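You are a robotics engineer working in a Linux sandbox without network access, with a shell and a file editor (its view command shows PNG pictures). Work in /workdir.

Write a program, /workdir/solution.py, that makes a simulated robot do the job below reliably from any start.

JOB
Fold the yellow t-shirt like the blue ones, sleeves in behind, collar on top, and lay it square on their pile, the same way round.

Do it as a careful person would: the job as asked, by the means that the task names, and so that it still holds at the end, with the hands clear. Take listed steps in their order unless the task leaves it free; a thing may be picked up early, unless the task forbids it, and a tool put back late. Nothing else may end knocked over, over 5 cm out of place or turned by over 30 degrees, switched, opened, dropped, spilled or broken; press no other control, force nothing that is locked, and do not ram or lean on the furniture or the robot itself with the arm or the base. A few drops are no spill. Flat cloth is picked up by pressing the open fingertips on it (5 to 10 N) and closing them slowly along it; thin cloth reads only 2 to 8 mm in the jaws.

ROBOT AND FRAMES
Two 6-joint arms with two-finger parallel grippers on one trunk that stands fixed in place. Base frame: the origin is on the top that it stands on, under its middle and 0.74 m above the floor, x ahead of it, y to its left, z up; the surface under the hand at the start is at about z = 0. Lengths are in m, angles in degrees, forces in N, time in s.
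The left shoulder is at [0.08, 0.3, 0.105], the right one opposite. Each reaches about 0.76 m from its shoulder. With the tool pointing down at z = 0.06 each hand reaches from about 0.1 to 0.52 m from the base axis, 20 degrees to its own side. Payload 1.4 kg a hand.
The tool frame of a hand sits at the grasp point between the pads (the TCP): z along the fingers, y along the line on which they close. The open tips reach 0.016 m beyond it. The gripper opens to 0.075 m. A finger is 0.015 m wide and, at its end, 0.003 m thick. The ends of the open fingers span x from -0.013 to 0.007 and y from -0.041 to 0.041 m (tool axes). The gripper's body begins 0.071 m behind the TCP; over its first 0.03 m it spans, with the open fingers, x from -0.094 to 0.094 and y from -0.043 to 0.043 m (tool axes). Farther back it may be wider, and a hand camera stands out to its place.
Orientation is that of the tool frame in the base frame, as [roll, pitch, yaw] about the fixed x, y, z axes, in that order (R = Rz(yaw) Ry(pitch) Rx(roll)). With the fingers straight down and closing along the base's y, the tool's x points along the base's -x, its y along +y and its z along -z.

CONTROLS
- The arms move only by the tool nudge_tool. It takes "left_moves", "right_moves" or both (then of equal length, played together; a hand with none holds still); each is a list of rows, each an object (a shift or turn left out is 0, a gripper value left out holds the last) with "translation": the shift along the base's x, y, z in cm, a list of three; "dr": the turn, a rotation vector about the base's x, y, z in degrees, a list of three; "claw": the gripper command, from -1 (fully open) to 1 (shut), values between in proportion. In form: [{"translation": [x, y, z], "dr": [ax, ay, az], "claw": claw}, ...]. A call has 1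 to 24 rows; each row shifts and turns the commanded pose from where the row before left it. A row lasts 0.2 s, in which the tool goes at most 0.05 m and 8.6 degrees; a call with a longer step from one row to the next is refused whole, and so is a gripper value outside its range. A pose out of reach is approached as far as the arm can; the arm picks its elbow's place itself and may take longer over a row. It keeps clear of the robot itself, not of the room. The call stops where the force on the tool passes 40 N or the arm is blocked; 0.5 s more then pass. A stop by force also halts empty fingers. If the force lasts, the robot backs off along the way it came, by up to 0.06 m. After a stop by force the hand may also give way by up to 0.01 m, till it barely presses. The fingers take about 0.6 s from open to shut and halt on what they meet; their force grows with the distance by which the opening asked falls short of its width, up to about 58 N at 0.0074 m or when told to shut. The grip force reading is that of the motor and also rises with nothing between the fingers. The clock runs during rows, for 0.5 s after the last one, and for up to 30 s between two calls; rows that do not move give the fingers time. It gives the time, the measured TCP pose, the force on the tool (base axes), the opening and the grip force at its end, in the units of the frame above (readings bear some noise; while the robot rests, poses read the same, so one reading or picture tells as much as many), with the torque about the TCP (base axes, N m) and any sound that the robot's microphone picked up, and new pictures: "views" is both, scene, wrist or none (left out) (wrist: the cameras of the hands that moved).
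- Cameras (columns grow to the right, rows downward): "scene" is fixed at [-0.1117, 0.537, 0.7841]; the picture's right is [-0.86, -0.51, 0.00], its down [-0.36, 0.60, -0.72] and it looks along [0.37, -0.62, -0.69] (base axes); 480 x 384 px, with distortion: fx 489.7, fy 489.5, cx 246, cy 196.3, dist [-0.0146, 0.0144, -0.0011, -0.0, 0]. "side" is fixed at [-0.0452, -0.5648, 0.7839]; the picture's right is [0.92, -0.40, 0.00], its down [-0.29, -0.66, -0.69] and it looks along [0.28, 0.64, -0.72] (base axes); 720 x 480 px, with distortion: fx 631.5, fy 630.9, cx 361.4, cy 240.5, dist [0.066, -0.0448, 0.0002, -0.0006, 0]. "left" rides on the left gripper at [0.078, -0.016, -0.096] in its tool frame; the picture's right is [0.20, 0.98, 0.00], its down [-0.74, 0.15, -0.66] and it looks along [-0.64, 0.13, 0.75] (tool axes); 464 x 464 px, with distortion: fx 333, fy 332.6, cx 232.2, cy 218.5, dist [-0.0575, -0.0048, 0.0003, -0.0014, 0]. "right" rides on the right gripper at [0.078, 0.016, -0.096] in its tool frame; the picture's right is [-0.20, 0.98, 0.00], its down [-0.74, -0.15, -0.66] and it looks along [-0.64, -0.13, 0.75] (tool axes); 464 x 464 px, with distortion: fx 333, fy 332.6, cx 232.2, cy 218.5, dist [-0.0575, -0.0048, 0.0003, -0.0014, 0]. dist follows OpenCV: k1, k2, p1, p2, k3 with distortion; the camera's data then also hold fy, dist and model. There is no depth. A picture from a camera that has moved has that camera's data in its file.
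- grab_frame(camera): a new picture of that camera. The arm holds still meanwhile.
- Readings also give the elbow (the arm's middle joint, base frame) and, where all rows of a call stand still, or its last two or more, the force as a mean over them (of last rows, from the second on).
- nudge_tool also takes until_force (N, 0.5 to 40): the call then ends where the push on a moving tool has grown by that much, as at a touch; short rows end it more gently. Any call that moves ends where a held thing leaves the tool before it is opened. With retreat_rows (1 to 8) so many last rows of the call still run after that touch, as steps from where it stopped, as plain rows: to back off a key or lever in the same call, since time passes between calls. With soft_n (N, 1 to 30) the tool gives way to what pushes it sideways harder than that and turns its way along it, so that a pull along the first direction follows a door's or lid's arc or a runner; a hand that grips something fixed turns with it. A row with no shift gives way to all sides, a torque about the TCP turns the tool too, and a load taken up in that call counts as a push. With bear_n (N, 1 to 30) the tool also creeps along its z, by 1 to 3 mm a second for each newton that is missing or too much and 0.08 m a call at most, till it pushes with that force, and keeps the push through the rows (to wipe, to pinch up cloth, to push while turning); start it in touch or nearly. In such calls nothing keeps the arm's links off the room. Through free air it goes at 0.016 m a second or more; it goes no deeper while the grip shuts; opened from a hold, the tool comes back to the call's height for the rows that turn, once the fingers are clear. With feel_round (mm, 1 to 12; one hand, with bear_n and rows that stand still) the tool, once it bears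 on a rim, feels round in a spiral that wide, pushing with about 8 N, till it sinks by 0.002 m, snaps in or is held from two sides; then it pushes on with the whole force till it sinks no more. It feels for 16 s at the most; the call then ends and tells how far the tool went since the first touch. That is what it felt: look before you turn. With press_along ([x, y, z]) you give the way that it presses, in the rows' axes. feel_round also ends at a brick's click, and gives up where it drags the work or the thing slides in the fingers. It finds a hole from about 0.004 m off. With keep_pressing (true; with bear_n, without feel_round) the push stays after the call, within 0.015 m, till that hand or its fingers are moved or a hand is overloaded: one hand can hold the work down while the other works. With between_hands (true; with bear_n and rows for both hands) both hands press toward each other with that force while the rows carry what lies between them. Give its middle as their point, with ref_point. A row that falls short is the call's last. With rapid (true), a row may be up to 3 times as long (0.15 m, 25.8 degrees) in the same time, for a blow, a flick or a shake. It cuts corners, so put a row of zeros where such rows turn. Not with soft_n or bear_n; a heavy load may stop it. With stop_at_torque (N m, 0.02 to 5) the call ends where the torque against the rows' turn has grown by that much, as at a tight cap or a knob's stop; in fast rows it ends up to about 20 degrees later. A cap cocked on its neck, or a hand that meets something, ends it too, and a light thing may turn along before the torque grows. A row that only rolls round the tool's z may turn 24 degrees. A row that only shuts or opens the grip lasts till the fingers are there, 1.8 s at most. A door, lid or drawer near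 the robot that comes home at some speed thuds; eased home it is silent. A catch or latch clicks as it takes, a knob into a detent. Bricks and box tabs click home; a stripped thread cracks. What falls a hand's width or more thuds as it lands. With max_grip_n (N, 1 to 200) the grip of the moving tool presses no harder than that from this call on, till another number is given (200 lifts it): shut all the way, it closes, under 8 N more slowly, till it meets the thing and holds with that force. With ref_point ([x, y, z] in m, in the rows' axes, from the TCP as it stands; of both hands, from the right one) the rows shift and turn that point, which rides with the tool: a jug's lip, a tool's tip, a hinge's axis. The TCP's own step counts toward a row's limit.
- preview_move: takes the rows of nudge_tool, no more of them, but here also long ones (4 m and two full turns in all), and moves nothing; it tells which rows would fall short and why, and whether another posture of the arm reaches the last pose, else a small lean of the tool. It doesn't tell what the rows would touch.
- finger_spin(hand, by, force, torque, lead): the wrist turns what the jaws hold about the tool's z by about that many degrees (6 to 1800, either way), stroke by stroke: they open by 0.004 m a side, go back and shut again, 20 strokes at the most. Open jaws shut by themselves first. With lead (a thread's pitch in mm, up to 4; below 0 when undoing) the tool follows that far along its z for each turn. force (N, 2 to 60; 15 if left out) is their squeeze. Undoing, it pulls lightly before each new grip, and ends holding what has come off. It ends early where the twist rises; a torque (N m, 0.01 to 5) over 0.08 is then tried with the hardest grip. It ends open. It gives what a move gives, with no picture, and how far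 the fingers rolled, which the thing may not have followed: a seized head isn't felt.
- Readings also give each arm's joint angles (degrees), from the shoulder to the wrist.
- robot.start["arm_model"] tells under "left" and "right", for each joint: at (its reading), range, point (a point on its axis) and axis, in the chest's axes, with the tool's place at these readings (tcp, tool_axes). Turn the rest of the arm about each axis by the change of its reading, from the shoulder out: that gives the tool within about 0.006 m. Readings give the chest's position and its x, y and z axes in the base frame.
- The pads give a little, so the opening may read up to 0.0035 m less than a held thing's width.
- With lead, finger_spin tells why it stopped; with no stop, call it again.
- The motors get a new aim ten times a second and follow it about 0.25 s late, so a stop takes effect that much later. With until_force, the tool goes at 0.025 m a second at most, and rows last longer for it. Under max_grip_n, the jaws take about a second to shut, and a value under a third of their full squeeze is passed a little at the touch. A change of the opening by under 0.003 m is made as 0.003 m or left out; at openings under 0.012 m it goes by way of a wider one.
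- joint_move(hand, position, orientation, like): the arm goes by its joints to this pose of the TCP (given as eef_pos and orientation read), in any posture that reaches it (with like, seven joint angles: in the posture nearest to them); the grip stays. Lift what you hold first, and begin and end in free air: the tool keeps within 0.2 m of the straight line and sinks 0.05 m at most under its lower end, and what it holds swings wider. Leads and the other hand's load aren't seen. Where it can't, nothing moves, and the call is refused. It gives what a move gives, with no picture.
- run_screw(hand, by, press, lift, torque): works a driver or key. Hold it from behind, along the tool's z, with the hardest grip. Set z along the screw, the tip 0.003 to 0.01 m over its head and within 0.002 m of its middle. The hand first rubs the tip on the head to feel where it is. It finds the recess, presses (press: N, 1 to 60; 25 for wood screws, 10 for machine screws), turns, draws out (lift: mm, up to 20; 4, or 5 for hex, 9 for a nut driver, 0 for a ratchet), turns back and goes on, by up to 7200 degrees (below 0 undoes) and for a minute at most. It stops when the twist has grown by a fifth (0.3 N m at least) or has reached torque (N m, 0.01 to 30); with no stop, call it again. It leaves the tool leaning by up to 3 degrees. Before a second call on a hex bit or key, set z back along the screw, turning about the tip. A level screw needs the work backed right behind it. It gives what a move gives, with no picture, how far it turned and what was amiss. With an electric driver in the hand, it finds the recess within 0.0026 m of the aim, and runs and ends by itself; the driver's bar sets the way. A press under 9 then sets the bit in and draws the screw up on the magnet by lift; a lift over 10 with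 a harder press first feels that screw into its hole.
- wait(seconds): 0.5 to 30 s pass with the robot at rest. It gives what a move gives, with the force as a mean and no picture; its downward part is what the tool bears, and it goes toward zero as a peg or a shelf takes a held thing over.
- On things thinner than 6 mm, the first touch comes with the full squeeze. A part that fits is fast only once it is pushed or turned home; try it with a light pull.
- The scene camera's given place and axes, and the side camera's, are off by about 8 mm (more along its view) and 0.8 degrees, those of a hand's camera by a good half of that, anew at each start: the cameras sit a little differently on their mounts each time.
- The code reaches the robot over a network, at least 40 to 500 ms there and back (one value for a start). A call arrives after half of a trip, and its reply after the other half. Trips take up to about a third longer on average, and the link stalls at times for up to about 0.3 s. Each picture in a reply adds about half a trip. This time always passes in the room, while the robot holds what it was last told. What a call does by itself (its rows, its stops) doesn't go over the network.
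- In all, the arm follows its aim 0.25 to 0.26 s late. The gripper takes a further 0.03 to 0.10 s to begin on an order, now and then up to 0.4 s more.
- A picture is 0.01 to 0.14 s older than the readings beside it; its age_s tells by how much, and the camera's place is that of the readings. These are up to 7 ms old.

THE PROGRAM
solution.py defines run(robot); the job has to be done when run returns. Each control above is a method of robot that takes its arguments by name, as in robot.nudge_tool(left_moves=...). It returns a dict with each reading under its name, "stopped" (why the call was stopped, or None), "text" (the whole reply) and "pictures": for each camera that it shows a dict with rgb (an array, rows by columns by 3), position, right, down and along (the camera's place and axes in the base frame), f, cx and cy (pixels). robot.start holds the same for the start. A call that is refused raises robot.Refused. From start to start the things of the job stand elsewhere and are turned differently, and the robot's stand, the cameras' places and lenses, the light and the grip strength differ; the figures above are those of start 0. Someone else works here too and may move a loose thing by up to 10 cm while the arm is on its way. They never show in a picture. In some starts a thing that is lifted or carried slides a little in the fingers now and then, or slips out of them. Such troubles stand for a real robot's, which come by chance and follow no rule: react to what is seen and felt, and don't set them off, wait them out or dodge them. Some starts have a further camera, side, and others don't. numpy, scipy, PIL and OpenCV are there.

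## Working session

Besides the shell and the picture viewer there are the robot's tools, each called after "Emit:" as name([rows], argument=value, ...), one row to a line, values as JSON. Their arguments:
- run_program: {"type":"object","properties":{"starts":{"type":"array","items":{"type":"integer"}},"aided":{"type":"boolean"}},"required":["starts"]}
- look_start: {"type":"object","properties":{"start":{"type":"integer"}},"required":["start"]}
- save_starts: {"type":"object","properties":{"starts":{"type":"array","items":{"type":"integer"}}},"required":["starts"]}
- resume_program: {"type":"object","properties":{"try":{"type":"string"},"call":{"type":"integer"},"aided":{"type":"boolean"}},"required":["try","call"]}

Start 0 reads:
clock: 0.0
left_eef_pos: [0.3923, 0.2943, 0.117]
left_orientation: [-179.3, -1.8, -179.9]
left_wrist_force: [-0.3, 0.2, -0.6]
left_torque: [0.03, 0.0, 0.01]
left_opening: 0.075
left_grip_force: 0.2
left_joint angles: [0.6, 25.1, 0.0, 76.0, 80.7, 89.3, 0.6]
left_elbow: [0.1919, 0.299, 0.3442]
right_eef_pos: [0.3985, -0.2948, 0.1211]
right_orientation: [179.4, -1.1, 179.7]
right_wrist_force: [0.5, 0.3, -0.1]
right_torque: [-0.01, -0.01, 0.01]
right_opening: 0.075
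right_grip_force: 0.1
right_joint angles: [0.5, 26.0, 0.0, 73.6, 81.5, 89.4, 0.8]
right_elbow: [0.1959, -0.299, 0.342]
chest position: [0.0002, -0.0, 0.105]
chest axes: [[1.0, 0.0, 0.0], [0.0, 1.0, 0.0], [0.0, 0.0, 1.0]]
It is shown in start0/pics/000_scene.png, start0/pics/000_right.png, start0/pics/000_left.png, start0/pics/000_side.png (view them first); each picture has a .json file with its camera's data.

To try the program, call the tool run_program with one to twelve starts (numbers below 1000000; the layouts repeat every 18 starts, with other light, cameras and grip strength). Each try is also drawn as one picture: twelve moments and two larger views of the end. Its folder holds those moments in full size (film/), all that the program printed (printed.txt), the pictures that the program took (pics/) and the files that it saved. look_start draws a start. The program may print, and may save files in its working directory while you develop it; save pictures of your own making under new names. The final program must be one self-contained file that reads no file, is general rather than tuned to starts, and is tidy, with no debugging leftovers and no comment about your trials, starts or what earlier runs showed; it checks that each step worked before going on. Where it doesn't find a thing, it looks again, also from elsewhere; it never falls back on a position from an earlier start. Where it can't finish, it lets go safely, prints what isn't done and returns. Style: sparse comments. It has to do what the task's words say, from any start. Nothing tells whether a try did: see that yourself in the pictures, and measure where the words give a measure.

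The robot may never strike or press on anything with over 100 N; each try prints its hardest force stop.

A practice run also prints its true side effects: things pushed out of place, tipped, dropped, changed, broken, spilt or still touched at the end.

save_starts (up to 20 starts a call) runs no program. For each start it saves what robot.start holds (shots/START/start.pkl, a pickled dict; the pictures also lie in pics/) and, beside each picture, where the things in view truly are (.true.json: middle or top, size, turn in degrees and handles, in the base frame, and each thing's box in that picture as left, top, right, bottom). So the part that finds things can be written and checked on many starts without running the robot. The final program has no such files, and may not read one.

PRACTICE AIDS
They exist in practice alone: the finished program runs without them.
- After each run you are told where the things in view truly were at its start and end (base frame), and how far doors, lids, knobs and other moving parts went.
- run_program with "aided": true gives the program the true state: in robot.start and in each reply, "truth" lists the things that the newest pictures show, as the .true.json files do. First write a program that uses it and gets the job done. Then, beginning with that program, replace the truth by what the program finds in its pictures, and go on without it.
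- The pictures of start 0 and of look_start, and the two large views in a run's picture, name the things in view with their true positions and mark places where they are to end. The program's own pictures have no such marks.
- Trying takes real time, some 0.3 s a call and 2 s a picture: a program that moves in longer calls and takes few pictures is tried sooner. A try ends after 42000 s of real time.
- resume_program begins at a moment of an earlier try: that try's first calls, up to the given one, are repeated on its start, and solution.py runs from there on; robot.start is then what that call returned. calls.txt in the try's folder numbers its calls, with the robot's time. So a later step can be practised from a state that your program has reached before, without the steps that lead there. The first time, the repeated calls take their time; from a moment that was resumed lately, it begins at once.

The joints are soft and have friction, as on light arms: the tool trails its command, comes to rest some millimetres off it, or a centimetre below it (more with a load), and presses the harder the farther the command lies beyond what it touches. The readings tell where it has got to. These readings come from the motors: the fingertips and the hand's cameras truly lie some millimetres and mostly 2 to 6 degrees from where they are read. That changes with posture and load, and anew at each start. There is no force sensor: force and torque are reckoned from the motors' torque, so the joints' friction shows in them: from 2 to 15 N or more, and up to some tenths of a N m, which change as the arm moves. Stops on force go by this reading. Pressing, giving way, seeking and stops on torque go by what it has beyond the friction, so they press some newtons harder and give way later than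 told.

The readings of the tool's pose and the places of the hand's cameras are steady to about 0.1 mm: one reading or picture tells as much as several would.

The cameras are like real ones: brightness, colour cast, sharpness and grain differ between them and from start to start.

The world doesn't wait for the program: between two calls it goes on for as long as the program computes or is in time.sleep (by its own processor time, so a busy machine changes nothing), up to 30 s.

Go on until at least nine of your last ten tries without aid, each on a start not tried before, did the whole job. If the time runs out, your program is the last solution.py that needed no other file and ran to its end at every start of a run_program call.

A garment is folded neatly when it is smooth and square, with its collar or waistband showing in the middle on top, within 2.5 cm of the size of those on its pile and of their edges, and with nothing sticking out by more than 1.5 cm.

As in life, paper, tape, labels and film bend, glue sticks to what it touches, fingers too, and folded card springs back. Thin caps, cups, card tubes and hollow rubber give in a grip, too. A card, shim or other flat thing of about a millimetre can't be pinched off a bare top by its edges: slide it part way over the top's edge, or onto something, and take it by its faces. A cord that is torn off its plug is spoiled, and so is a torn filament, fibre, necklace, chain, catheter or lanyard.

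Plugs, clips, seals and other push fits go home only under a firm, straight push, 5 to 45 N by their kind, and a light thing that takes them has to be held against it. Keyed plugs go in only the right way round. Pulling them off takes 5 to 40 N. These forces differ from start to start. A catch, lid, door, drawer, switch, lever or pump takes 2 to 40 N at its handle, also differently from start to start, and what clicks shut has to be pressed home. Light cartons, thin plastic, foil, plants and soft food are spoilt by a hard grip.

```bash
cd /workdir; ls -laR . | head -60; nproc; free -g; python3 -c "import cv2, scipy, numpy; print(cv2.__version__, scipy.__version__, numpy.__version__)"; pip list 2>/dev/null
```

```text
.:
total 16
drwxr-xr-x  4 agent agent 4096 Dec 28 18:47 .
drwxr-xr-x 22 root  root  4096 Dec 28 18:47 ..
drwxr-xr-x  2 agent agent 4096 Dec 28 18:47 pics
drwxr-xr-x  3 agent agent 4096 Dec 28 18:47 start0

./pics:
total 8
drwxr-xr-x 2 agent agent 4096 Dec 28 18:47 .
drwxr-xr-x 4 agent agent 4096 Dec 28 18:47 ..

./start0:
total 12
drwxr-xr-x 3 agent agent 4096 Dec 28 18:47 .
drwxr-xr-x 4 agent agent 4096 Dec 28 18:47 ..
drwxr-xr-x 2 agent agent 4096 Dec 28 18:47 pics

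./start0/pics:
total 1340
drwxr-xr-x 2 agent agent   4096 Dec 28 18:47 .
drwxr-xr-x 3 agent agent   4096 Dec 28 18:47 ..
-rw-r--r-- 1 agent agent    278 Jan  1  1970 000_left.json
-rw-r--r-- 1 agent agent 264103 Jan  1  1970 000_left.png
-rw-r--r-- 1 agent agent    275 Jan  1  1970 000_right.json
-rw-r--r-- 1 agent agent 280869 Jan  1  1970 000_right.png
-rw-r--r-- 1 agent agent    276 Jan  1  1970 000_scene.json
-rw-r--r-- 1 agent agent 284606 Jan  1  1970 000_scene.png
-rw-r--r-- 1 agent agent    276 Jan  1  1970 000_side.json
-rw-r--r-- 1 agent agent 509588 Jan  1  1970 000_side.png
2
               total        used        free      shared  buff/cache   available
Mem:               3           0           3           0           0           3
Swap:              0           0           0
4.12.0 1.16.1 2.3.5
```

View /workdir/start0/pics/000_scene.png

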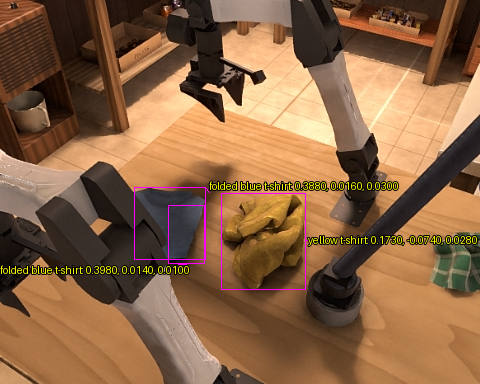

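View /workdir/start0/pics/000_side.png

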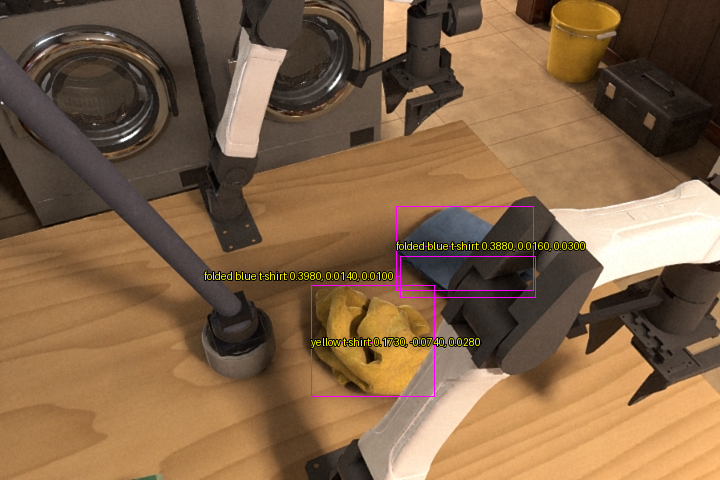

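View /workdir/start0/pics/000_left.png

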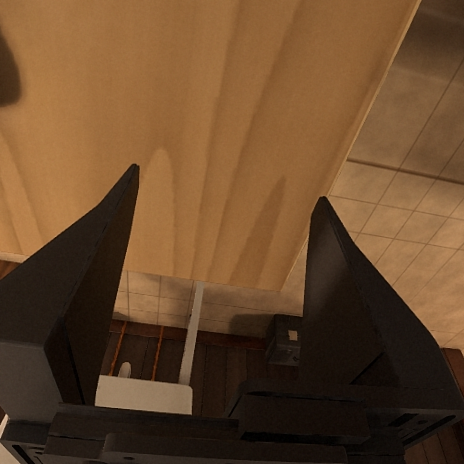

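View /workdir/start0/pics/000_right.png

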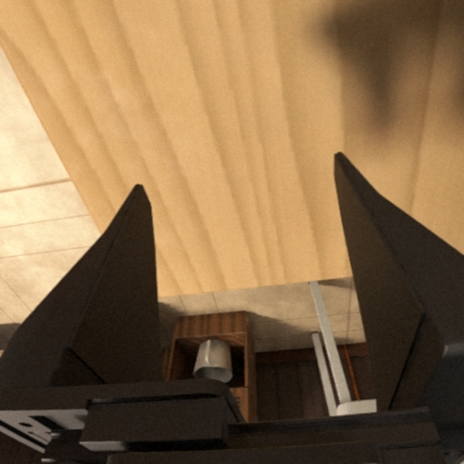

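Emit:
save_starts(starts=[0,1,2,3,4,5,6,7,8,9,10,11,12,13,14,15,16,17])

```text
shots/0: start.pkl, pics/000_scene.true.json, pics/000_right.true.json, pics/000_left.true.json, pics/000_side.true.json
shots/1: start.pkl, pics/000_scene.true.json, pics/000_right.true.json, pics/000_left.true.json, pics/000_side.true.json
shots/2: start.pkl, pics/000_scene.true.json, pics/000_right.true.json, pics/000_left.true.json, pics/000_side.true.json
shots/3: start.pkl, pics/000_scene.true.json, pics/000_right.true.json, pics/000_left.true.json, pics/000_side.true.json
shots/4: start.pkl, pics/000_scene.true.json, pics/000_right.true.json, pics/000_left.true.json, pics/000_side.true.json
shots/5: start.pkl, pics/000_scene.true.json, pics/000_right.true.json, pics/000_left.true.json, pics/000_side.true.json
shots/6: start.pkl, pics/000_scene.true.json, pics/000_right.true.json, pics/000_left.true.json, pics/000_side.true.json
shots/7: start.pkl, pics/000_scene.true.json, pics/000_right.true.json, pics/000_left.true.json, pics/000_side.true.json
shots/8: start.pkl, pics/000_scene.true.json, pics/000_right.true.json, pics/000_left.true.json, pics/000_side.true.json
shots/9: start.pkl, pics/000_scene.true.json, pics/000_right.true.json, pics/000_left.true.json, pics/000_side.true.json
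shots/10: start.pkl, pics/000_scene.true.json, pics/000_right.true.json, pics/000_left.true.json, pics/000_side.true.json
shots/11: start.pkl, pics/000_scene.true.json, pics/000_right.true.json, pics/000_left.true.json, pics/000_side.true.json
shots/12: start.pkl, pics/000_scene.true.json, pics/000_right.true.json, pics/000_left.true.json, pics/000_side.true.json
shots/13: start.pkl, pics/000_scene.true.json, pics/000_right.true.json, pics/000_left.true.json, pics/000_side.true.json
shots/14: start.pkl, pics/000_scene.true.json, pics/000_right.true.json, pics/000_left.true.json, pics/000_side.true.json
shots/15: start.pkl, pics/000_scene.true.json, pics/000_right.true.json, pics/000_left.true.json, pics/000_side.true.json
shots/16: start.pkl, pics/000_scene.true.json, pics/000_right.true.json, pics/000_left.true.json, pics/000_side.true.json
shots/17: start.pkl, pics/000_scene.true.json, pics/000_right.true.json, pics/000_left.true.json, pics/000_side.true.json
```

```bash
cd /workdir; cat start0/pics/*.json; ls shots shots/0 shots/0/pics; which gcc g++ cc clang; python3 -V; python3 -c "import importlib.metadata as m; print([ (d.metadata['Name'], d.version) for d in m.distributions()])"
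```

```text
{"position": [0.3177, 0.2792, 0.2161], "right": [-0.2041, 0.9789, -0.0054], "down": [0.7587, 0.1616, 0.631], "along": [0.6187, 0.1246, -0.7758], "f": 333.0, "cx": 232.2, "cy": 218.5, "fy": 332.6, "dist": [-0.0575, -0.0048, 0.0003, -0.0014, 0], "model": "radial", "age_s": 0.047}{"position": [0.3219, -0.2796, 0.22], "right": [0.208, 0.9781, 0.0054], "down": [0.7511, -0.1632, 0.6397], "along": [0.6265, -0.129, -0.7687], "f": 333.0, "cx": 232.2, "cy": 218.5, "fy": 332.6, "dist": [-0.0575, -0.0048, 0.0003, -0.0014, 0], "model": "radial", "age_s": 0.05}{"position": [-0.1117, 0.537, 0.7841], "right": [-0.8595, -0.5111, 0.0], "down": [-0.3552, 0.5973, -0.7191], "along": [0.3676, -0.6181, -0.6949], "f": 489.7, "cx": 246.0, "cy": 196.3, "fy": 489.5, "dist": [-0.0146, 0.0144, -0.0011, -0.0, 0], "model": "radial", "age_s": 0.027}{"position": [-0.0452, -0.5648, 0.7839], "right": [0.9176, -0.3975, 0.0], "down": [-0.2861, -0.6604, -0.6942], "along": [0.276, 0.637, -0.7197], "f": 631.5, "cx": 361.4, "cy": 240.5, "fy": 630.9, "dist": [0.066, -0.0448, 0.0002, -0.0006, 0], "model": "radial", "age_s": 0.041}shots:
0
1
10
11
12
13
14
15
16
17
2
3
4
5
6
7
8
9

shots/0:
pics
start.pkl

shots/0/pics:
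000_left.json
000_left.png
000_left.true.json
000_right.json
000_right.png
000_right.true.json
000_scene.json
000_scene.png
000_scene.true.json
000_side.json
000_side.png
000_side.true.json
Python 3.13.15
[('opencv-python-headless', '4.12.0.88'), ('PyOpenGL', '3.1.10'), ('scipy', '1.16.1'), ('pillow', '12.3.0'), ('fsspec', '2024.12.0'), ('numpy', '2.3.5'), ('absl-py', '2.2.2'), ('glfw', '2.10.0'), ('mujoco', '3.10.0'), ('etils', '1.12.0'), ('typing_extensions', '4.15.0'), ('importlib_resources', '6.4.4'), ('zipp', '3.21.0')]which: no gcc in (/usr/local/sbin:/usr/local/bin:/usr/sbin:/usr/bin:/sbin:/bin)
which: no g++ in (/usr/local/sbin:/usr/local/bin:/usr/sbin:/usr/bin:/sbin:/bin)
which: no cc in (/usr/local/sbin:/usr/local/bin:/usr/sbin:/usr/bin:/sbin:/bin)
which: no clang in (/usr/local/sbin:/usr/local/bin:/usr/sbin:/usr/bin:/sbin:/bin)
```

```bash
cd /workdir; cat shots/0/pics/000_scene.true.json; echo; python3 -c "
import pickle, pprint
s=pickle.load(open('shots/0/start.pkl','rb'))
for k,v in s.items():
    if k=='pictures': print({c:{kk:(vv if kk!='rgb' else vv.shape) for kk,vv in p.items()} for c,p in v.items()})
    else: print(k, v)
"
mkdir -p v
python3 -c "
import cv2, numpy as np
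for name,rng in (('a',range(0,9)),('b',range(9,18))):
    ims=[cv2.imread(f'shots/{i}/pics/000_scene.png') for i in rng]
    print([im.shape for im in ims])
    ims=[cv2.resize(im,(480,384)) for im in ims]
    cv2.imwrite(f'v/scene_{name}.png', np.vstack([np.hstack(ims[i*3:i*3+3]) for i in range(3)]))
    ims=[cv2.imread(f'shots/{i}/pics/000_side.png') for i in rng]
    print([im.shape for im in ims])
    ims=[cv2.resize(im,(600,400)) for im in ims]
    cv2.imwrite(f'v/side_{name}.png', np.vstack([np.hstack(ims[i*3:i*3+3]) for i in range(3)]))
"
```

```text
{"time_s": 0.0, "things": [{"name": "yellow t-shirt", "centre": [0.173, -0.074, 0.028], "corners": [[0.148, 0.052, 0.008], [0.095, -0.039, 0.011], [0.14, -0.164, 0.04], [0.272, -0.118, 0.005]], "top_z": 0.082, "own_corners": [[0.151, -0.011, 0.002], [0.215, -0.03, 0.002], [0.258, -0.069, 0.001], [0.149, -0.095, 0.001]], "lies_open": 0.23, "neck": [0.242, -0.097, 0.02], "box": [221, 193, 305, 289]}, {"name": "folded blue t-shirt", "centre": [0.388, 0.016, 0.03], "size": [0.18, 0.199, 0.02], "yaw": -156.0, "tilt": 0, "foot_top_z": [0.02, 0.041], "box": [134, 187, 205, 259]}, {"name": "folded blue t-shirt", "centre": [0.398, 0.014, 0.01], "size": [0.18, 0.199, 0.02], "yaw": -159.0, "tilt": 0, "foot_top_z": [-0.002, 0.022], "box": [168, 205, 204, 263]}]}
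stopped None
text clock: 0.0
left_eef_pos: [0.3923, 0.2943, 0.117]
left_orientation: [-179.3, -1.8, -179.9]
left_wrist_force: [-0.3, 0.2, -0.6]
left_torque: [0.03, 0.0, 0.01]
left_opening: 0.075
left_grip_force: 0.2
left_joint angles: [0.6, 25.1, 0.0, 76.0, 80.7, 89.3, 0.6]
left_elbow: [0.1919, 0.299, 0.3442]
right_eef_pos: [0.3985, -0.2948, 0.1211]
right_orientation: [179.4, -1.1, 179.7]
right_wrist_force: [0.5, 0.3, -0.1]
right_torque: [-0.01, -0.01, 0.01]
right_opening: 0.075
right_grip_force: 0.1
right_joint angles: [0.5, 26.0, 0.0, 73.6, 81.5, 89.4, 0.8]
right_elbow: [0.1959, -0.299, 0.342]
chest position: [0.0002, -0.0, 0.105]
chest axes: [[1.0, 0.0, 0.0], [0.0, 1.0, 0.0], [0.0, 0.0, 1.0]]
clock 0.0
left_eef_pos [0.3923, 0.2943, 0.117]
left_orientation [-179.3, -1.8, -179.9]
left_wrist_force [-0.3, 0.2, -0.6]
left_torque [0.03, 0.0, 0.01]
left_opening 0.075
left_grip_force 0.2
left_joint angles [0.6, 25.1, 0.0, 76.0, 80.7, 89.3, 0.6]
left_elbow [0.1919, 0.299, 0.3442]
right_eef_pos [0.3985, -0.2948, 0.1211]
right_orientation [179.4, -1.1, 179.7]
right_wrist_force [0.5, 0.3, -0.1]
right_torque [-0.01, -0.01, 0.01]
right_opening 0.075
right_grip_force 0.1
right_joint angles [0.5, 26.0, 0.0, 73.6, 81.5, 89.4, 0.8]
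right_elbow [0.1959, -0.299, 0.342]
chest position [0.0002, -0.0, 0.105]
chest axes [[1.0, 0.0, 0.0], [0.0, 1.0, 0.0], [0.0, 0.0, 1.0]]
{'scene': {'position': array([-0.1117,  0.537 ,  0.7841]), 'right': array([-0.8595, -0.5111,  0.    ]), 'down': array([-0.3552,  0.5973, -0.7191]), 'along': array([ 0.3676, -0.6181, -0.6949]), 'f': 489.7, 'cx': 246.0, 'cy': 196.3, 'fy': 489.5, 'dist': array([-0.0146,  0.0144, -0.0011, -0.    ,  0.    ]), 'model': 'radial', 'age_s': 0.027, 'rgb': (384, 480, 3)}, 'right': {'position': array([ 0.3219, -0.2796,  0.22  ]), 'right': array([0.208 , 0.9781, 0.0054]), 'down': array([ 0.7511, -0.1632,  0.6397]), 'along': array([ 0.6265, -0.129 , -0.7687]), 'f': 333.0, 'cx': 232.2, 'cy': 218.5, 'fy': 332.6, 'dist': array([-0.0575, -0.0048,  0.0003, -0.0014,  0.    ]), 'model': 'radial', 'age_s': 0.05, 'rgb': (464, 464, 3)}, 'left': {'position': array([0.3177, 0.2792, 0.2161]), 'right': array([-0.2041,  0.9789, -0.0054]), 'down': array([0.7587, 0.1616, 0.631 ]), 'along': array([ 0.6187,  0.1246, -0.7758]), 'f': 333.0, 'cx': 232.2, 'cy': 218.5, 'fy': 332.6, 'dist': array([-0.0575, -0.0048,  0.0003, -0.0014,  0.    ]), 'model': 'radial', 'age_s': 0.047, 'rgb': (464, 464, 3)}, 'side': {'position': array([-0.0452, -0.5648,  0.7839]), 'right': array([ 0.9176, -0.3975,  0.    ]), 'down': array([-0.2861, -0.6604, -0.6942]), 'along': array([ 0.276 ,  0.637 , -0.7197]), 'f': 631.5, 'cx': 361.4, 'cy': 240.5, 'fy': 630.9, 'dist': array([ 0.066 , -0.0448,  0.0002, -0.0006,  0.    ]), 'model': 'radial', 'age_s': 0.041, 'rgb': (480, 720, 3)}}
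arm_model {'left': {'at': [0.56, 25.09, 0.0, 76.01, 80.68, 89.33, 0.63], 'range': [[-148.0, 173.0], [-88.0, 118.0], [0.0, 0.0], [2.0, 175.0], [-88.0, 88.0], [2.0, 178.0], [-118.0, 118.0]], 'point': [[0.06, 0.3, -0.0409], [0.08, 0.2998, 0.0], [0.08, 0.2998, 0.0], [0.1919, 0.2987, 0.2391], [0.4439, 0.2962, 0.2509], [0.4811, 0.2959, 0.1757], [0.4405, 0.2959, 0.1416]], 'axis': [[0.0, 0.0, -1.0], [0.0098, 1.0, 0.0], [0.0, 0.0, 0.0], [0.0098, 1.0, 0.0], [0.0098, 1.0, 0.0], [0.9995, -0.0098, -0.0309], [0.031, 0.0115, 0.9995]], 'slides': [False, False, False, False, False, False, False], 'tcp': [0.3925, 0.2943, 0.0121], 'tool_axes': [[-0.9995, -0.0012, 0.031], [-0.0015, 0.9999, -0.0114], [-0.031, -0.0115, -0.9995]]}, 'right': {'at': [0.47, 26.0, 0.0, 73.63, 81.49, 89.41, 0.76], 'range': [[-148.0, 173.0], [-88.0, 118.0], [0.0, 0.0], [2.0, 175.0], [-88.0, 88.0], [2.0, 178.0], [-118.0, 118.0]], 'point': [[0.06, -0.3, -0.0409], [0.08, -0.2998, 0.0], [0.08, -0.2998, 0.0], [0.1957, -0.2989, 0.2373], [0.4473, -0.2968, 0.2555], [0.4853, -0.2965, 0.1808], [0.4452, -0.2965, 0.1462]], 'axis': [[0.0, 0.0, 1.0], [-0.0082, 1.0, 0.0], [0.0, 0.0, 0.0], [-0.0082, 1.0, 0.0], [-0.0082, 1.0, 0.0], [-0.9998, -0.0082, 0.0194], [-0.0195, 0.0102, -0.9998]], 'slides': [False, False, False, False, False, False, False], 'tcp': [0.3986, -0.2949, 0.0161], 'tool_axes': [[-0.9998, 0.005, 0.0196], [0.0052, 0.9999, 0.0101], [-0.0195, 0.0102, -0.9998]]}}
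[(384, 480, 3), (384, 480, 3), (384, 480, 3), (384, 480, 3), (384, 480, 3), (384, 480, 3), (384, 480, 3), (384, 480, 3), (384, 480, 3)]
[(480, 720, 3), (480, 720, 3), (480, 720, 3), (480, 720, 3), (480, 720, 3), (480, 720, 3), (480, 720, 3), (480, 720, 3), (480, 720, 3)]
[(384, 480, 3), (384, 480, 3), (384, 480, 3), (384, 480, 3), (384, 480, 3), (384, 480, 3), (384, 480, 3), (384, 480, 3), (384, 480, 3)]
[(480, 720, 3), (480, 720, 3), (480, 720, 3), (480, 720, 3), (480, 720, 3), (480, 720, 3), (480, 720, 3), (480, 720, 3), (480, 720, 3)]
```

View /workdir/v/scene_a.png

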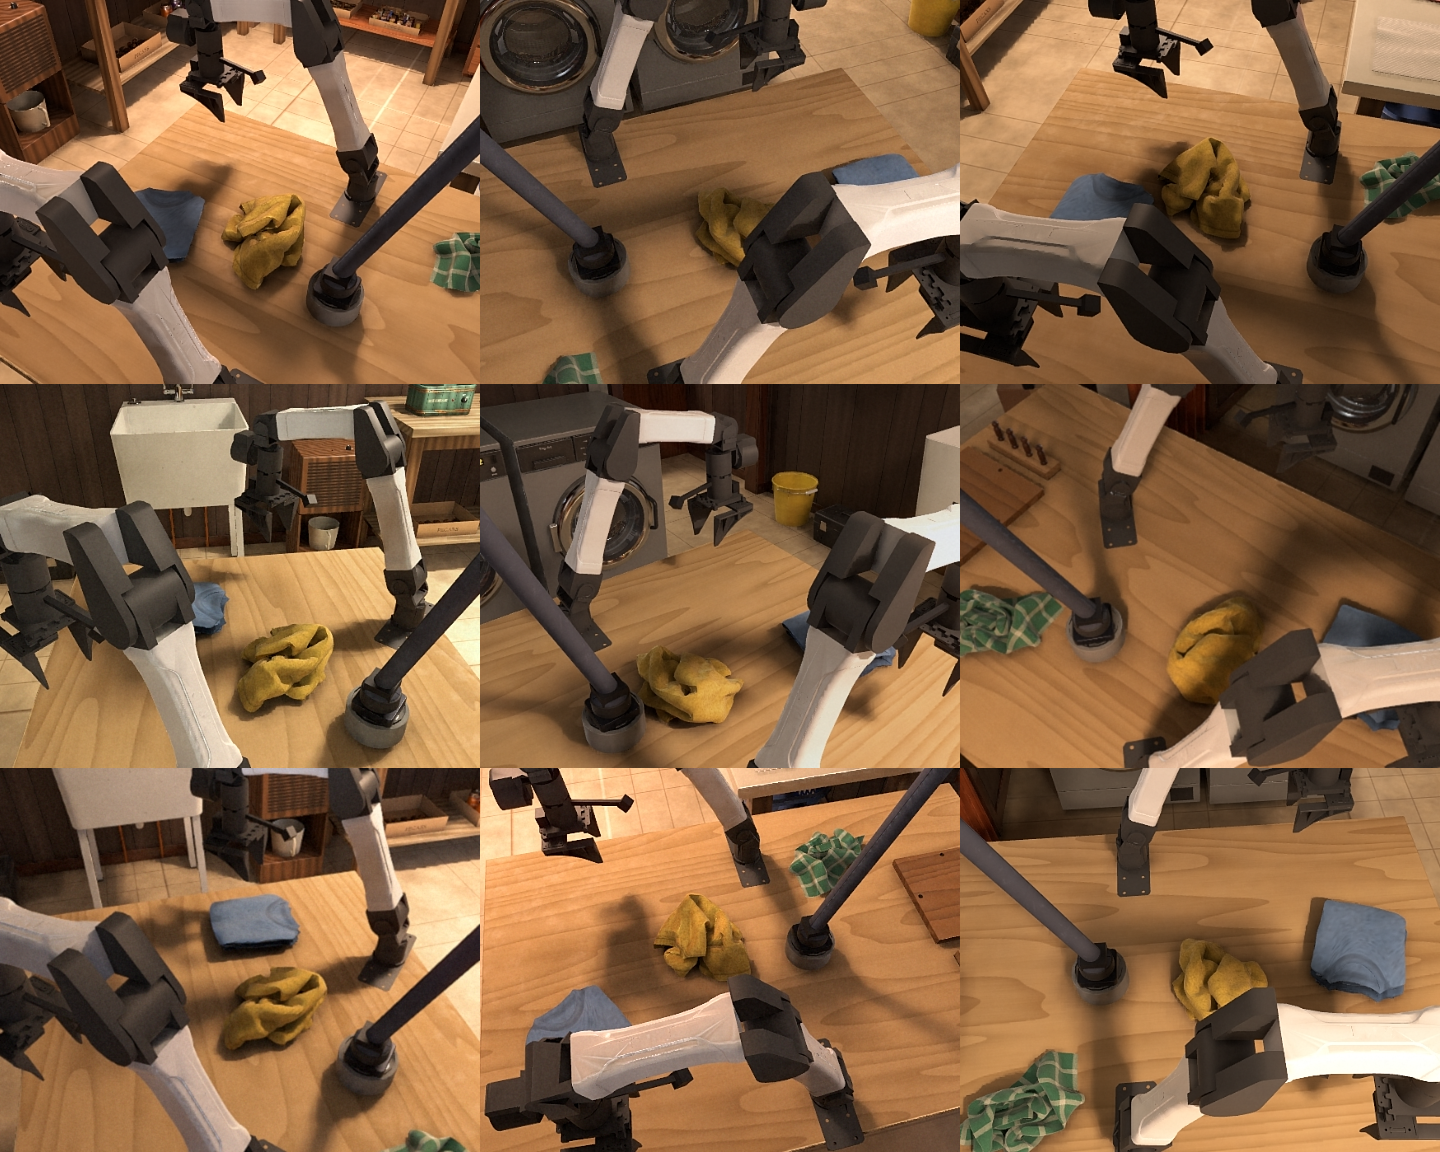

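View /workdir/v/side_b.png

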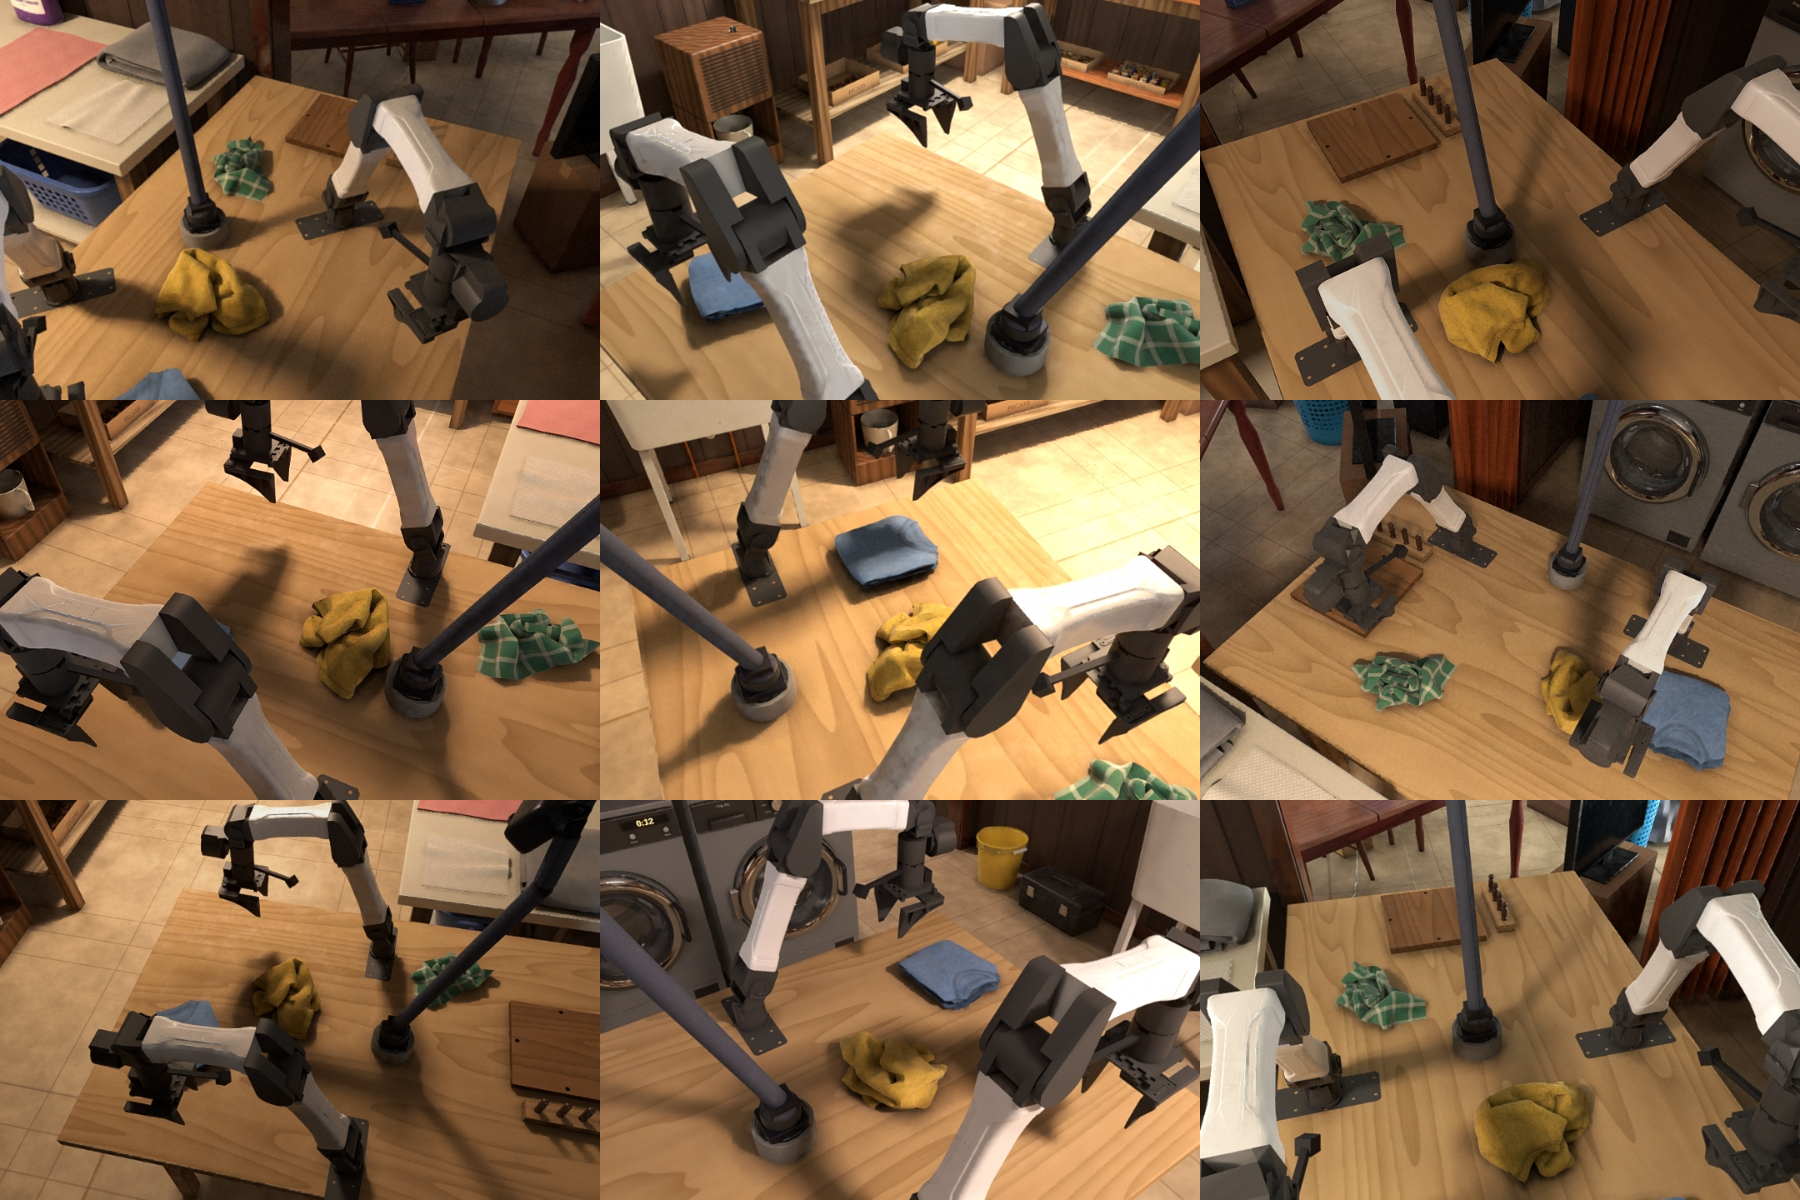

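```bash
cd /workdir; python3 -c "
import json
for i in range(18):
    d={}
    for c in ('scene','side'):
        for t in json.load(open(f'shots/{i}/pics/000_{c}.true.json'))['things']:
            d[(t['name'],tuple(t['centre']))]=t
    print(i)
    for t in d.values():
        t.pop('box'); 
        if 'yellow' in t['name']: print('   Y', t['centre'], t['top_z'], t['lies_open'], t['neck'])
        else: print('   ',t['name'], t['centre'], t.get('size'), t.get('yaw'))
"
```

```text
0
   Y [0.173, -0.074, 0.028] 0.082 0.23 [0.242, -0.097, 0.02]
    folded blue t-shirt [0.388, 0.016, 0.03] [0.18, 0.199, 0.02] -156.0
    folded blue t-shirt [0.398, 0.014, 0.01] [0.18, 0.199, 0.02] -159.0
1
   Y [0.259, -0.016, 0.028] 0.082 0.23 [0.329, -0.035, 0.02]
    folded blue t-shirt [0.554, -0.04, 0.03] [0.18, 0.199, 0.02] -180.0
    folded blue t-shirt [0.559, -0.046, 0.01] [0.18, 0.199, 0.02] 177.0
2
   Y [0.267, -0.117, 0.028] 0.082 0.23 [0.339, -0.109, 0.02]
    folded blue t-shirt [0.451, 0.012, 0.03] [0.18, 0.199, 0.02] 173.0
3
   Y [0.187, -0.018, 0.028] 0.082 0.23 [0.249, -0.056, 0.02]
    folded blue t-shirt [0.472, -0.034, 0.01] [0.18, 0.199, 0.02] 125.0
    folded blue t-shirt [0.473, -0.028, 0.03] [0.18, 0.199, 0.02] 128.0
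4
   Y [0.136, -0.003, 0.028] 0.082 0.23 [0.203, -0.03, 0.02]
    folded blue t-shirt [0.456, -0.081, 0.03] [0.18, 0.199, 0.02] 174.0
    folded blue t-shirt [0.461, -0.086, 0.01] [0.18, 0.199, 0.02] 172.0
5
   Y [0.206, -0.076, 0.028] 0.082 0.23 [0.227, -0.145, 0.02]
    folded blue t-shirt [0.46, -0.148, 0.03] [0.18, 0.199, 0.02] 143.0
    folded blue t-shirt [0.463, -0.158, 0.01] [0.18, 0.199, 0.02] 140.0
6
   Y [0.195, -0.039, 0.028] 0.082 0.23 [0.243, -0.093, 0.02]
    folded blue t-shirt [0.362, -0.235, 0.03] [0.18, 0.199, 0.02] 133.0
    folded blue t-shirt [0.361, -0.242, 0.01] [0.18, 0.199, 0.02] 130.0
7
   Y [0.216, -0.072, 0.028] 0.082 0.23 [0.288, -0.068, 0.02]
    folded blue t-shirt [0.487, 0.101, 0.03] [0.18, 0.199, 0.02] -148.0
    folded blue t-shirt [0.493, 0.101, 0.01] [0.18, 0.199, 0.02] -151.0
8
   Y [0.214, -0.042, 0.028] 0.082 0.23 [0.285, -0.054, 0.02]
    folded blue t-shirt [0.494, 0.023, 0.03] [0.18, 0.199, 0.02] 162.0
    folded blue t-shirt [0.496, 0.019, 0.01] [0.18, 0.199, 0.02] 159.0
9
   Y [0.178, -0.029, 0.028] 0.082 0.23 [0.195, -0.1, 0.02]
    folded blue t-shirt [0.417, -0.171, 0.03] [0.18, 0.199, 0.02] 111.0Traceback (most recent call last):
  File "<string>", line 10, in <module>
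    t.pop('box');
    ~~~~~^^^^^^^
KeyError: 'box'
```

```bash
cd /workdir; python3 -c "
import json, pickle, numpy as np
for i in range(18):
    d={}
    for c in ('scene','side','left','right'):
        for t in json.load(open(f'shots/{i}/pics/000_{c}.true.json'))['things']:
            d[(t['name'],tuple(t['centre']))]=t
    s=pickle.load(open(f'shots/{i}/start.pkl','rb'))
    print(i, [(c,np.round(p['position'],2).tolist(),p['f']) for c,p in s['pictures'].items() if c in('scene','side')], s['chest position'])
    for t in d.values():
        if 'yellow' in t['name']:
            c=np.array(t['centre']); n=np.array(t['neck'])-c; a=np.arctan2(n[1],n[0]); R=np.array([[np.cos(a),np.sin(a)],[-np.sin(a),np.cos(a)]])
            print('   Y', t['centre'], t['top_z'], t['lies_open'], round(np.degrees(a)), np.round((np.array(t['own_corners'])-c)[:,:2]@R.T,3).tolist())
        else: print('   ',t['name'], t['centre'], t.get('size'), t.get('yaw'))
"
```

```text
0 [('scene', [-0.11, 0.54, 0.78], 489.7), ('side', [-0.05, -0.56, 0.78], 631.5)] [0.0002, -0.0, 0.105]
   Y [0.173, -0.074, 0.028] 0.082 0.23 -18 [[-0.041, 0.053], [0.026, 0.055], [0.079, 0.032], [-0.016, -0.028]]
    folded blue t-shirt [0.388, 0.016, 0.03] [0.18, 0.199, 0.02] -156.0
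    folded blue t-shirt [0.398, 0.014, 0.01] [0.18, 0.199, 0.02] -159.0
1 [('scene', [0.03, -0.54, 0.79], 513.5), ('side', [-0.07, 0.49, 0.79], 631.5)] [0.0, -0.0002, 0.105]
   Y [0.259, -0.016, 0.028] 0.082 0.23 -15 [[-0.041, 0.053], [0.026, 0.055], [0.078, 0.033], [-0.016, -0.027]]
    folded blue t-shirt [0.554, -0.04, 0.03] [0.18, 0.199, 0.02] -180.0
    folded blue t-shirt [0.559, -0.046, 0.01] [0.18, 0.199, 0.02] 177.0
2 [('scene', [0.09, 0.53, 0.8], 513.5), ('side', [0.73, -0.1, 0.8], 631.5)] [0.0001, -0.0, 0.1048]
   Y [0.267, -0.117, 0.028] 0.082 0.23 6 [[-0.043, 0.052], [0.024, 0.055], [0.078, 0.033], [-0.017, -0.027]]
    folded blue t-shirt [0.451, 0.012, 0.03] [0.18, 0.199, 0.02] 173.0
3 [('scene', [-0.15, 0.54, 0.63], 461.4), ('side', [0.01, -0.63, 0.63], 631.5)] [0.0001, -0.0001, 0.1048]
   Y [0.187, -0.018, 0.028] 0.082 0.23 -32 [[-0.041, 0.052], [0.025, 0.054], [0.078, 0.031], [-0.017, -0.028]]
    folded blue t-shirt [0.472, -0.034, 0.01] [0.18, 0.199, 0.02] 125.0
    folded blue t-shirt [0.473, -0.028, 0.03] [0.18, 0.199, 0.02] 128.0
4 [('scene', [-0.19, -0.57, 0.67], 494.2), ('side', [-0.21, 0.54, 0.7], 631.5)] [0.0002, -0.0, 0.1049]
   Y [0.136, -0.003, 0.028] 0.082 0.23 -22 [[-0.042, 0.052], [0.025, 0.054], [0.078, 0.031], [-0.017, -0.027]]
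    folded blue t-shirt [0.456, -0.081, 0.03] [0.18, 0.199, 0.02] 174.0
    folded blue t-shirt [0.461, -0.086, 0.01] [0.18, 0.199, 0.02] 172.0
5 [('scene', [0.12, -0.46, 0.85], 513.5), ('side', [0.16, 0.45, 0.88], 624.4)] [-0.0001, 0.0001, 0.1049]
   Y [0.206, -0.076, 0.028] 0.082 0.23 -73 [[-0.043, 0.052], [0.024, 0.054], [0.077, 0.033], [-0.017, -0.028]]
    folded blue t-shirt [0.46, -0.148, 0.03] [0.18, 0.199, 0.02] 143.0
    folded blue t-shirt [0.463, -0.158, 0.01] [0.18, 0.199, 0.02] 140.0
6 [('scene', [-0.07, 0.51, 0.73], 482.9), ('side', [0.01, -0.52, 0.76], 631.5)] [-0.0, -0.0001, 0.105]
   Y [0.195, -0.039, 0.028] 0.082 0.23 -48 [[-0.042, 0.052], [0.024, 0.055], [0.078, 0.032], [-0.017, -0.028]]
    folded blue t-shirt [0.362, -0.235, 0.03] [0.18, 0.199, 0.02] 133.0
    folded blue t-shirt [0.361, -0.242, 0.01] [0.18, 0.199, 0.02] 130.0
7 [('scene', [0.3, 0.47, 0.85], 463.6), ('side', [0.09, -0.47, 0.85], 631.5)] [0.0001, 0.0, 0.1051]
   Y [0.216, -0.072, 0.028] 0.082 0.23 3 [[-0.042, 0.052], [0.025, 0.055], [0.078, 0.033], [-0.017, -0.027]]
    folded blue t-shirt [0.487, 0.101, 0.03] [0.18, 0.199, 0.02] -148.0
    folded blue t-shirt [0.493, 0.101, 0.01] [0.18, 0.199, 0.02] -151.0
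8 [('scene', [0.16, -0.48, 0.86], 513.5), ('side', [-0.0, 0.58, 0.74], 631.5)] [0.0001, -0.0002, 0.105]
   Y [0.214, -0.042, 0.028] 0.082 0.23 -10 [[-0.042, 0.053], [0.024, 0.055], [0.078, 0.032], [-0.017, -0.027]]
    folded blue t-shirt [0.494, 0.023, 0.03] [0.18, 0.199, 0.02] 162.0
    folded blue t-shirt [0.496, 0.019, 0.01] [0.18, 0.199, 0.02] 159.0
9 [('scene', [-0.06, -0.61, 1.13], 513.5), ('side', [0.83, -0.07, 0.86], 631.5)] [-0.0001, -0.0, 0.105]
   Y [0.178, -0.029, 0.028] 0.082 0.23 -77 [[-0.042, 0.052], [0.025, 0.055], [0.078, 0.033], [-0.016, -0.028]]
    folded blue t-shirt [0.417, -0.171, 0.03] [0.18, 0.199, 0.02] 111.0
    folded blue t-shirt [0.416, -0.174, 0.01] [0.18, 0.199, 0.02] 108.0
10 [('scene', [0.02, -0.91, 0.94], 513.5), ('side', [-0.21, 0.53, 0.72], 631.5)] [-0.0001, 0.0, 0.1049]
   Y [0.152, 0.023, 0.028] 0.082 0.23 -10 [[-0.041, 0.054], [0.026, 0.055], [0.078, 0.032], [-0.016, -0.027]]
    folded blue t-shirt [0.451, 0.195, 0.03] [0.18, 0.199, 0.02] 157.0
    folded blue t-shirt [0.453, 0.193, 0.01] [0.18, 0.199, 0.02] 154.0
11 [('scene', [0.11, 0.53, 0.83], 513.5), ('side', [0.59, -0.33, 0.83], 631.5)] [-0.0002, 0.0, 0.105]
   Y [0.131, -0.071, 0.028] 0.082 0.23 -22 [[-0.042, 0.052], [0.025, 0.054], [0.078, 0.031], [-0.017, -0.027]]
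    folded blue t-shirt [0.433, -0.113, 0.03] [0.18, 0.199, 0.02] -178.0
    folded blue t-shirt [0.438, -0.119, 0.01] [0.18, 0.199, 0.02] 179.0
12 [('scene', [0.13, -0.55, 0.82], 513.5), ('side', [-0.01, 0.52, 0.82], 631.5)] [-0.0001, -0.0, 0.1051]
   Y [0.138, -0.062, 0.028] 0.082 0.23 -16 [[-0.042, 0.054], [0.026, 0.055], [0.078, 0.032], [-0.017, -0.027]]
    folded blue t-shirt [0.429, 0.096, 0.03] [0.18, 0.199, 0.02] 162.0
    folded blue t-shirt [0.431, 0.093, 0.01] [0.18, 0.199, 0.02] 159.0
13 [('scene', [-0.04, 0.5, 0.79], 513.5), ('side', [0.02, -0.52, 0.79], 631.5)] [0.0001, -0.0002, 0.1051]
   Y [0.279, -0.036, 0.028] 0.082 0.23 81 [[-0.041, 0.052], [0.025, 0.054], [0.078, 0.032], [-0.017, -0.028]]
    folded blue t-shirt [0.319, 0.223, 0.03] [0.18, 0.199, 0.02] -88.0
    folded blue t-shirt [0.325, 0.228, 0.01] [0.18, 0.199, 0.02] -91.0
    green napkin [0.441, -0.426, 0.019] None None
    napkin holder [0.27, -0.7, 0.009] [0.24, 0.24, 0.018] -90.0
14 [('scene', [0.27, -0.5, 0.81], 396.7), ('side', [0.89, 0.32, 1.08], 631.5)] [-0.0, -0.0001, 0.1049]
   Y [0.322, 0.182, 0.028] 0.082 0.23 97 [[-0.042, 0.052], [0.025, 0.054], [0.078, 0.033], [-0.017, -0.028]]
    green napkin [0.491, -0.176, 0.019] None None
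    napkin holder [0.32, -0.45, 0.009] [0.24, 0.24, 0.018] -90.0
    folded blue t-shirt [0.243, 0.407, 0.03] [0.18, 0.199, 0.02] -80.0
    folded blue t-shirt [0.248, 0.416, 0.01] [0.18, 0.199, 0.02] -83.0
    turned post [0.143, -0.381, 0.042] [0.016, 0.016, 0.064] -90.0
    turned post [0.143, -0.427, 0.042] [0.016, 0.016, 0.064] -90.0
    drilled post block [0.143, -0.45, 0.011] [0.19, 0.045, 0.022] -90.0
    turned post [0.143, -0.473, 0.042] [0.016, 0.016, 0.064] -90.0
    turned post [0.143, -0.519, 0.042] [0.016, 0.016, 0.064] -90.0
15 [('scene', [-0.2, -0.57, 1.13], 513.5), ('side', [0.07, 0.69, 1.12], 631.5)] [-0.0001, -0.0001, 0.1051]
   Y [0.275, -0.087, 0.028] 0.082 0.23 -4 [[-0.042, 0.053], [0.025, 0.055], [0.078, 0.032], [-0.017, -0.027]]
    folded blue t-shirt [0.497, 0.088, 0.03] [0.18, 0.199, 0.02] -143.0
    folded blue t-shirt [0.499, 0.089, 0.01] [0.18, 0.199, 0.02] -146.0
16 [('scene', [-0.01, 0.59, 0.75], 498.9), ('side', [-0.13, -0.54, 0.75], 631.5)] [0.0, 0.0003, 0.105]
   Y [0.208, 0.01, 0.028] 0.082 0.23 -19 [[-0.041, 0.054], [0.026, 0.054], [0.079, 0.032], [-0.017, -0.027]]
    folded blue t-shirt [0.482, 0.182, 0.03] [0.18, 0.199, 0.02] -172.0
    folded blue t-shirt [0.491, 0.177, 0.01] [0.18, 0.199, 0.02] -175.0
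17 [('scene', [0.0, -0.61, 0.73], 501.4), ('side', [0.71, -0.15, 0.8], 631.5)] [-0.0, -0.0001, 0.105]
   Y [0.223, 0.044, 0.028] 0.082 0.23 -14 [[-0.043, 0.052], [0.025, 0.054], [0.078, 0.032], [-0.017, -0.028]]
    folded blue t-shirt [0.483, 0.136, 0.03] [0.18, 0.199, 0.02] 175.0
    folded blue t-shirt [0.487, 0.131, 0.01] [0.18, 0.199, 0.02] 172.0
```

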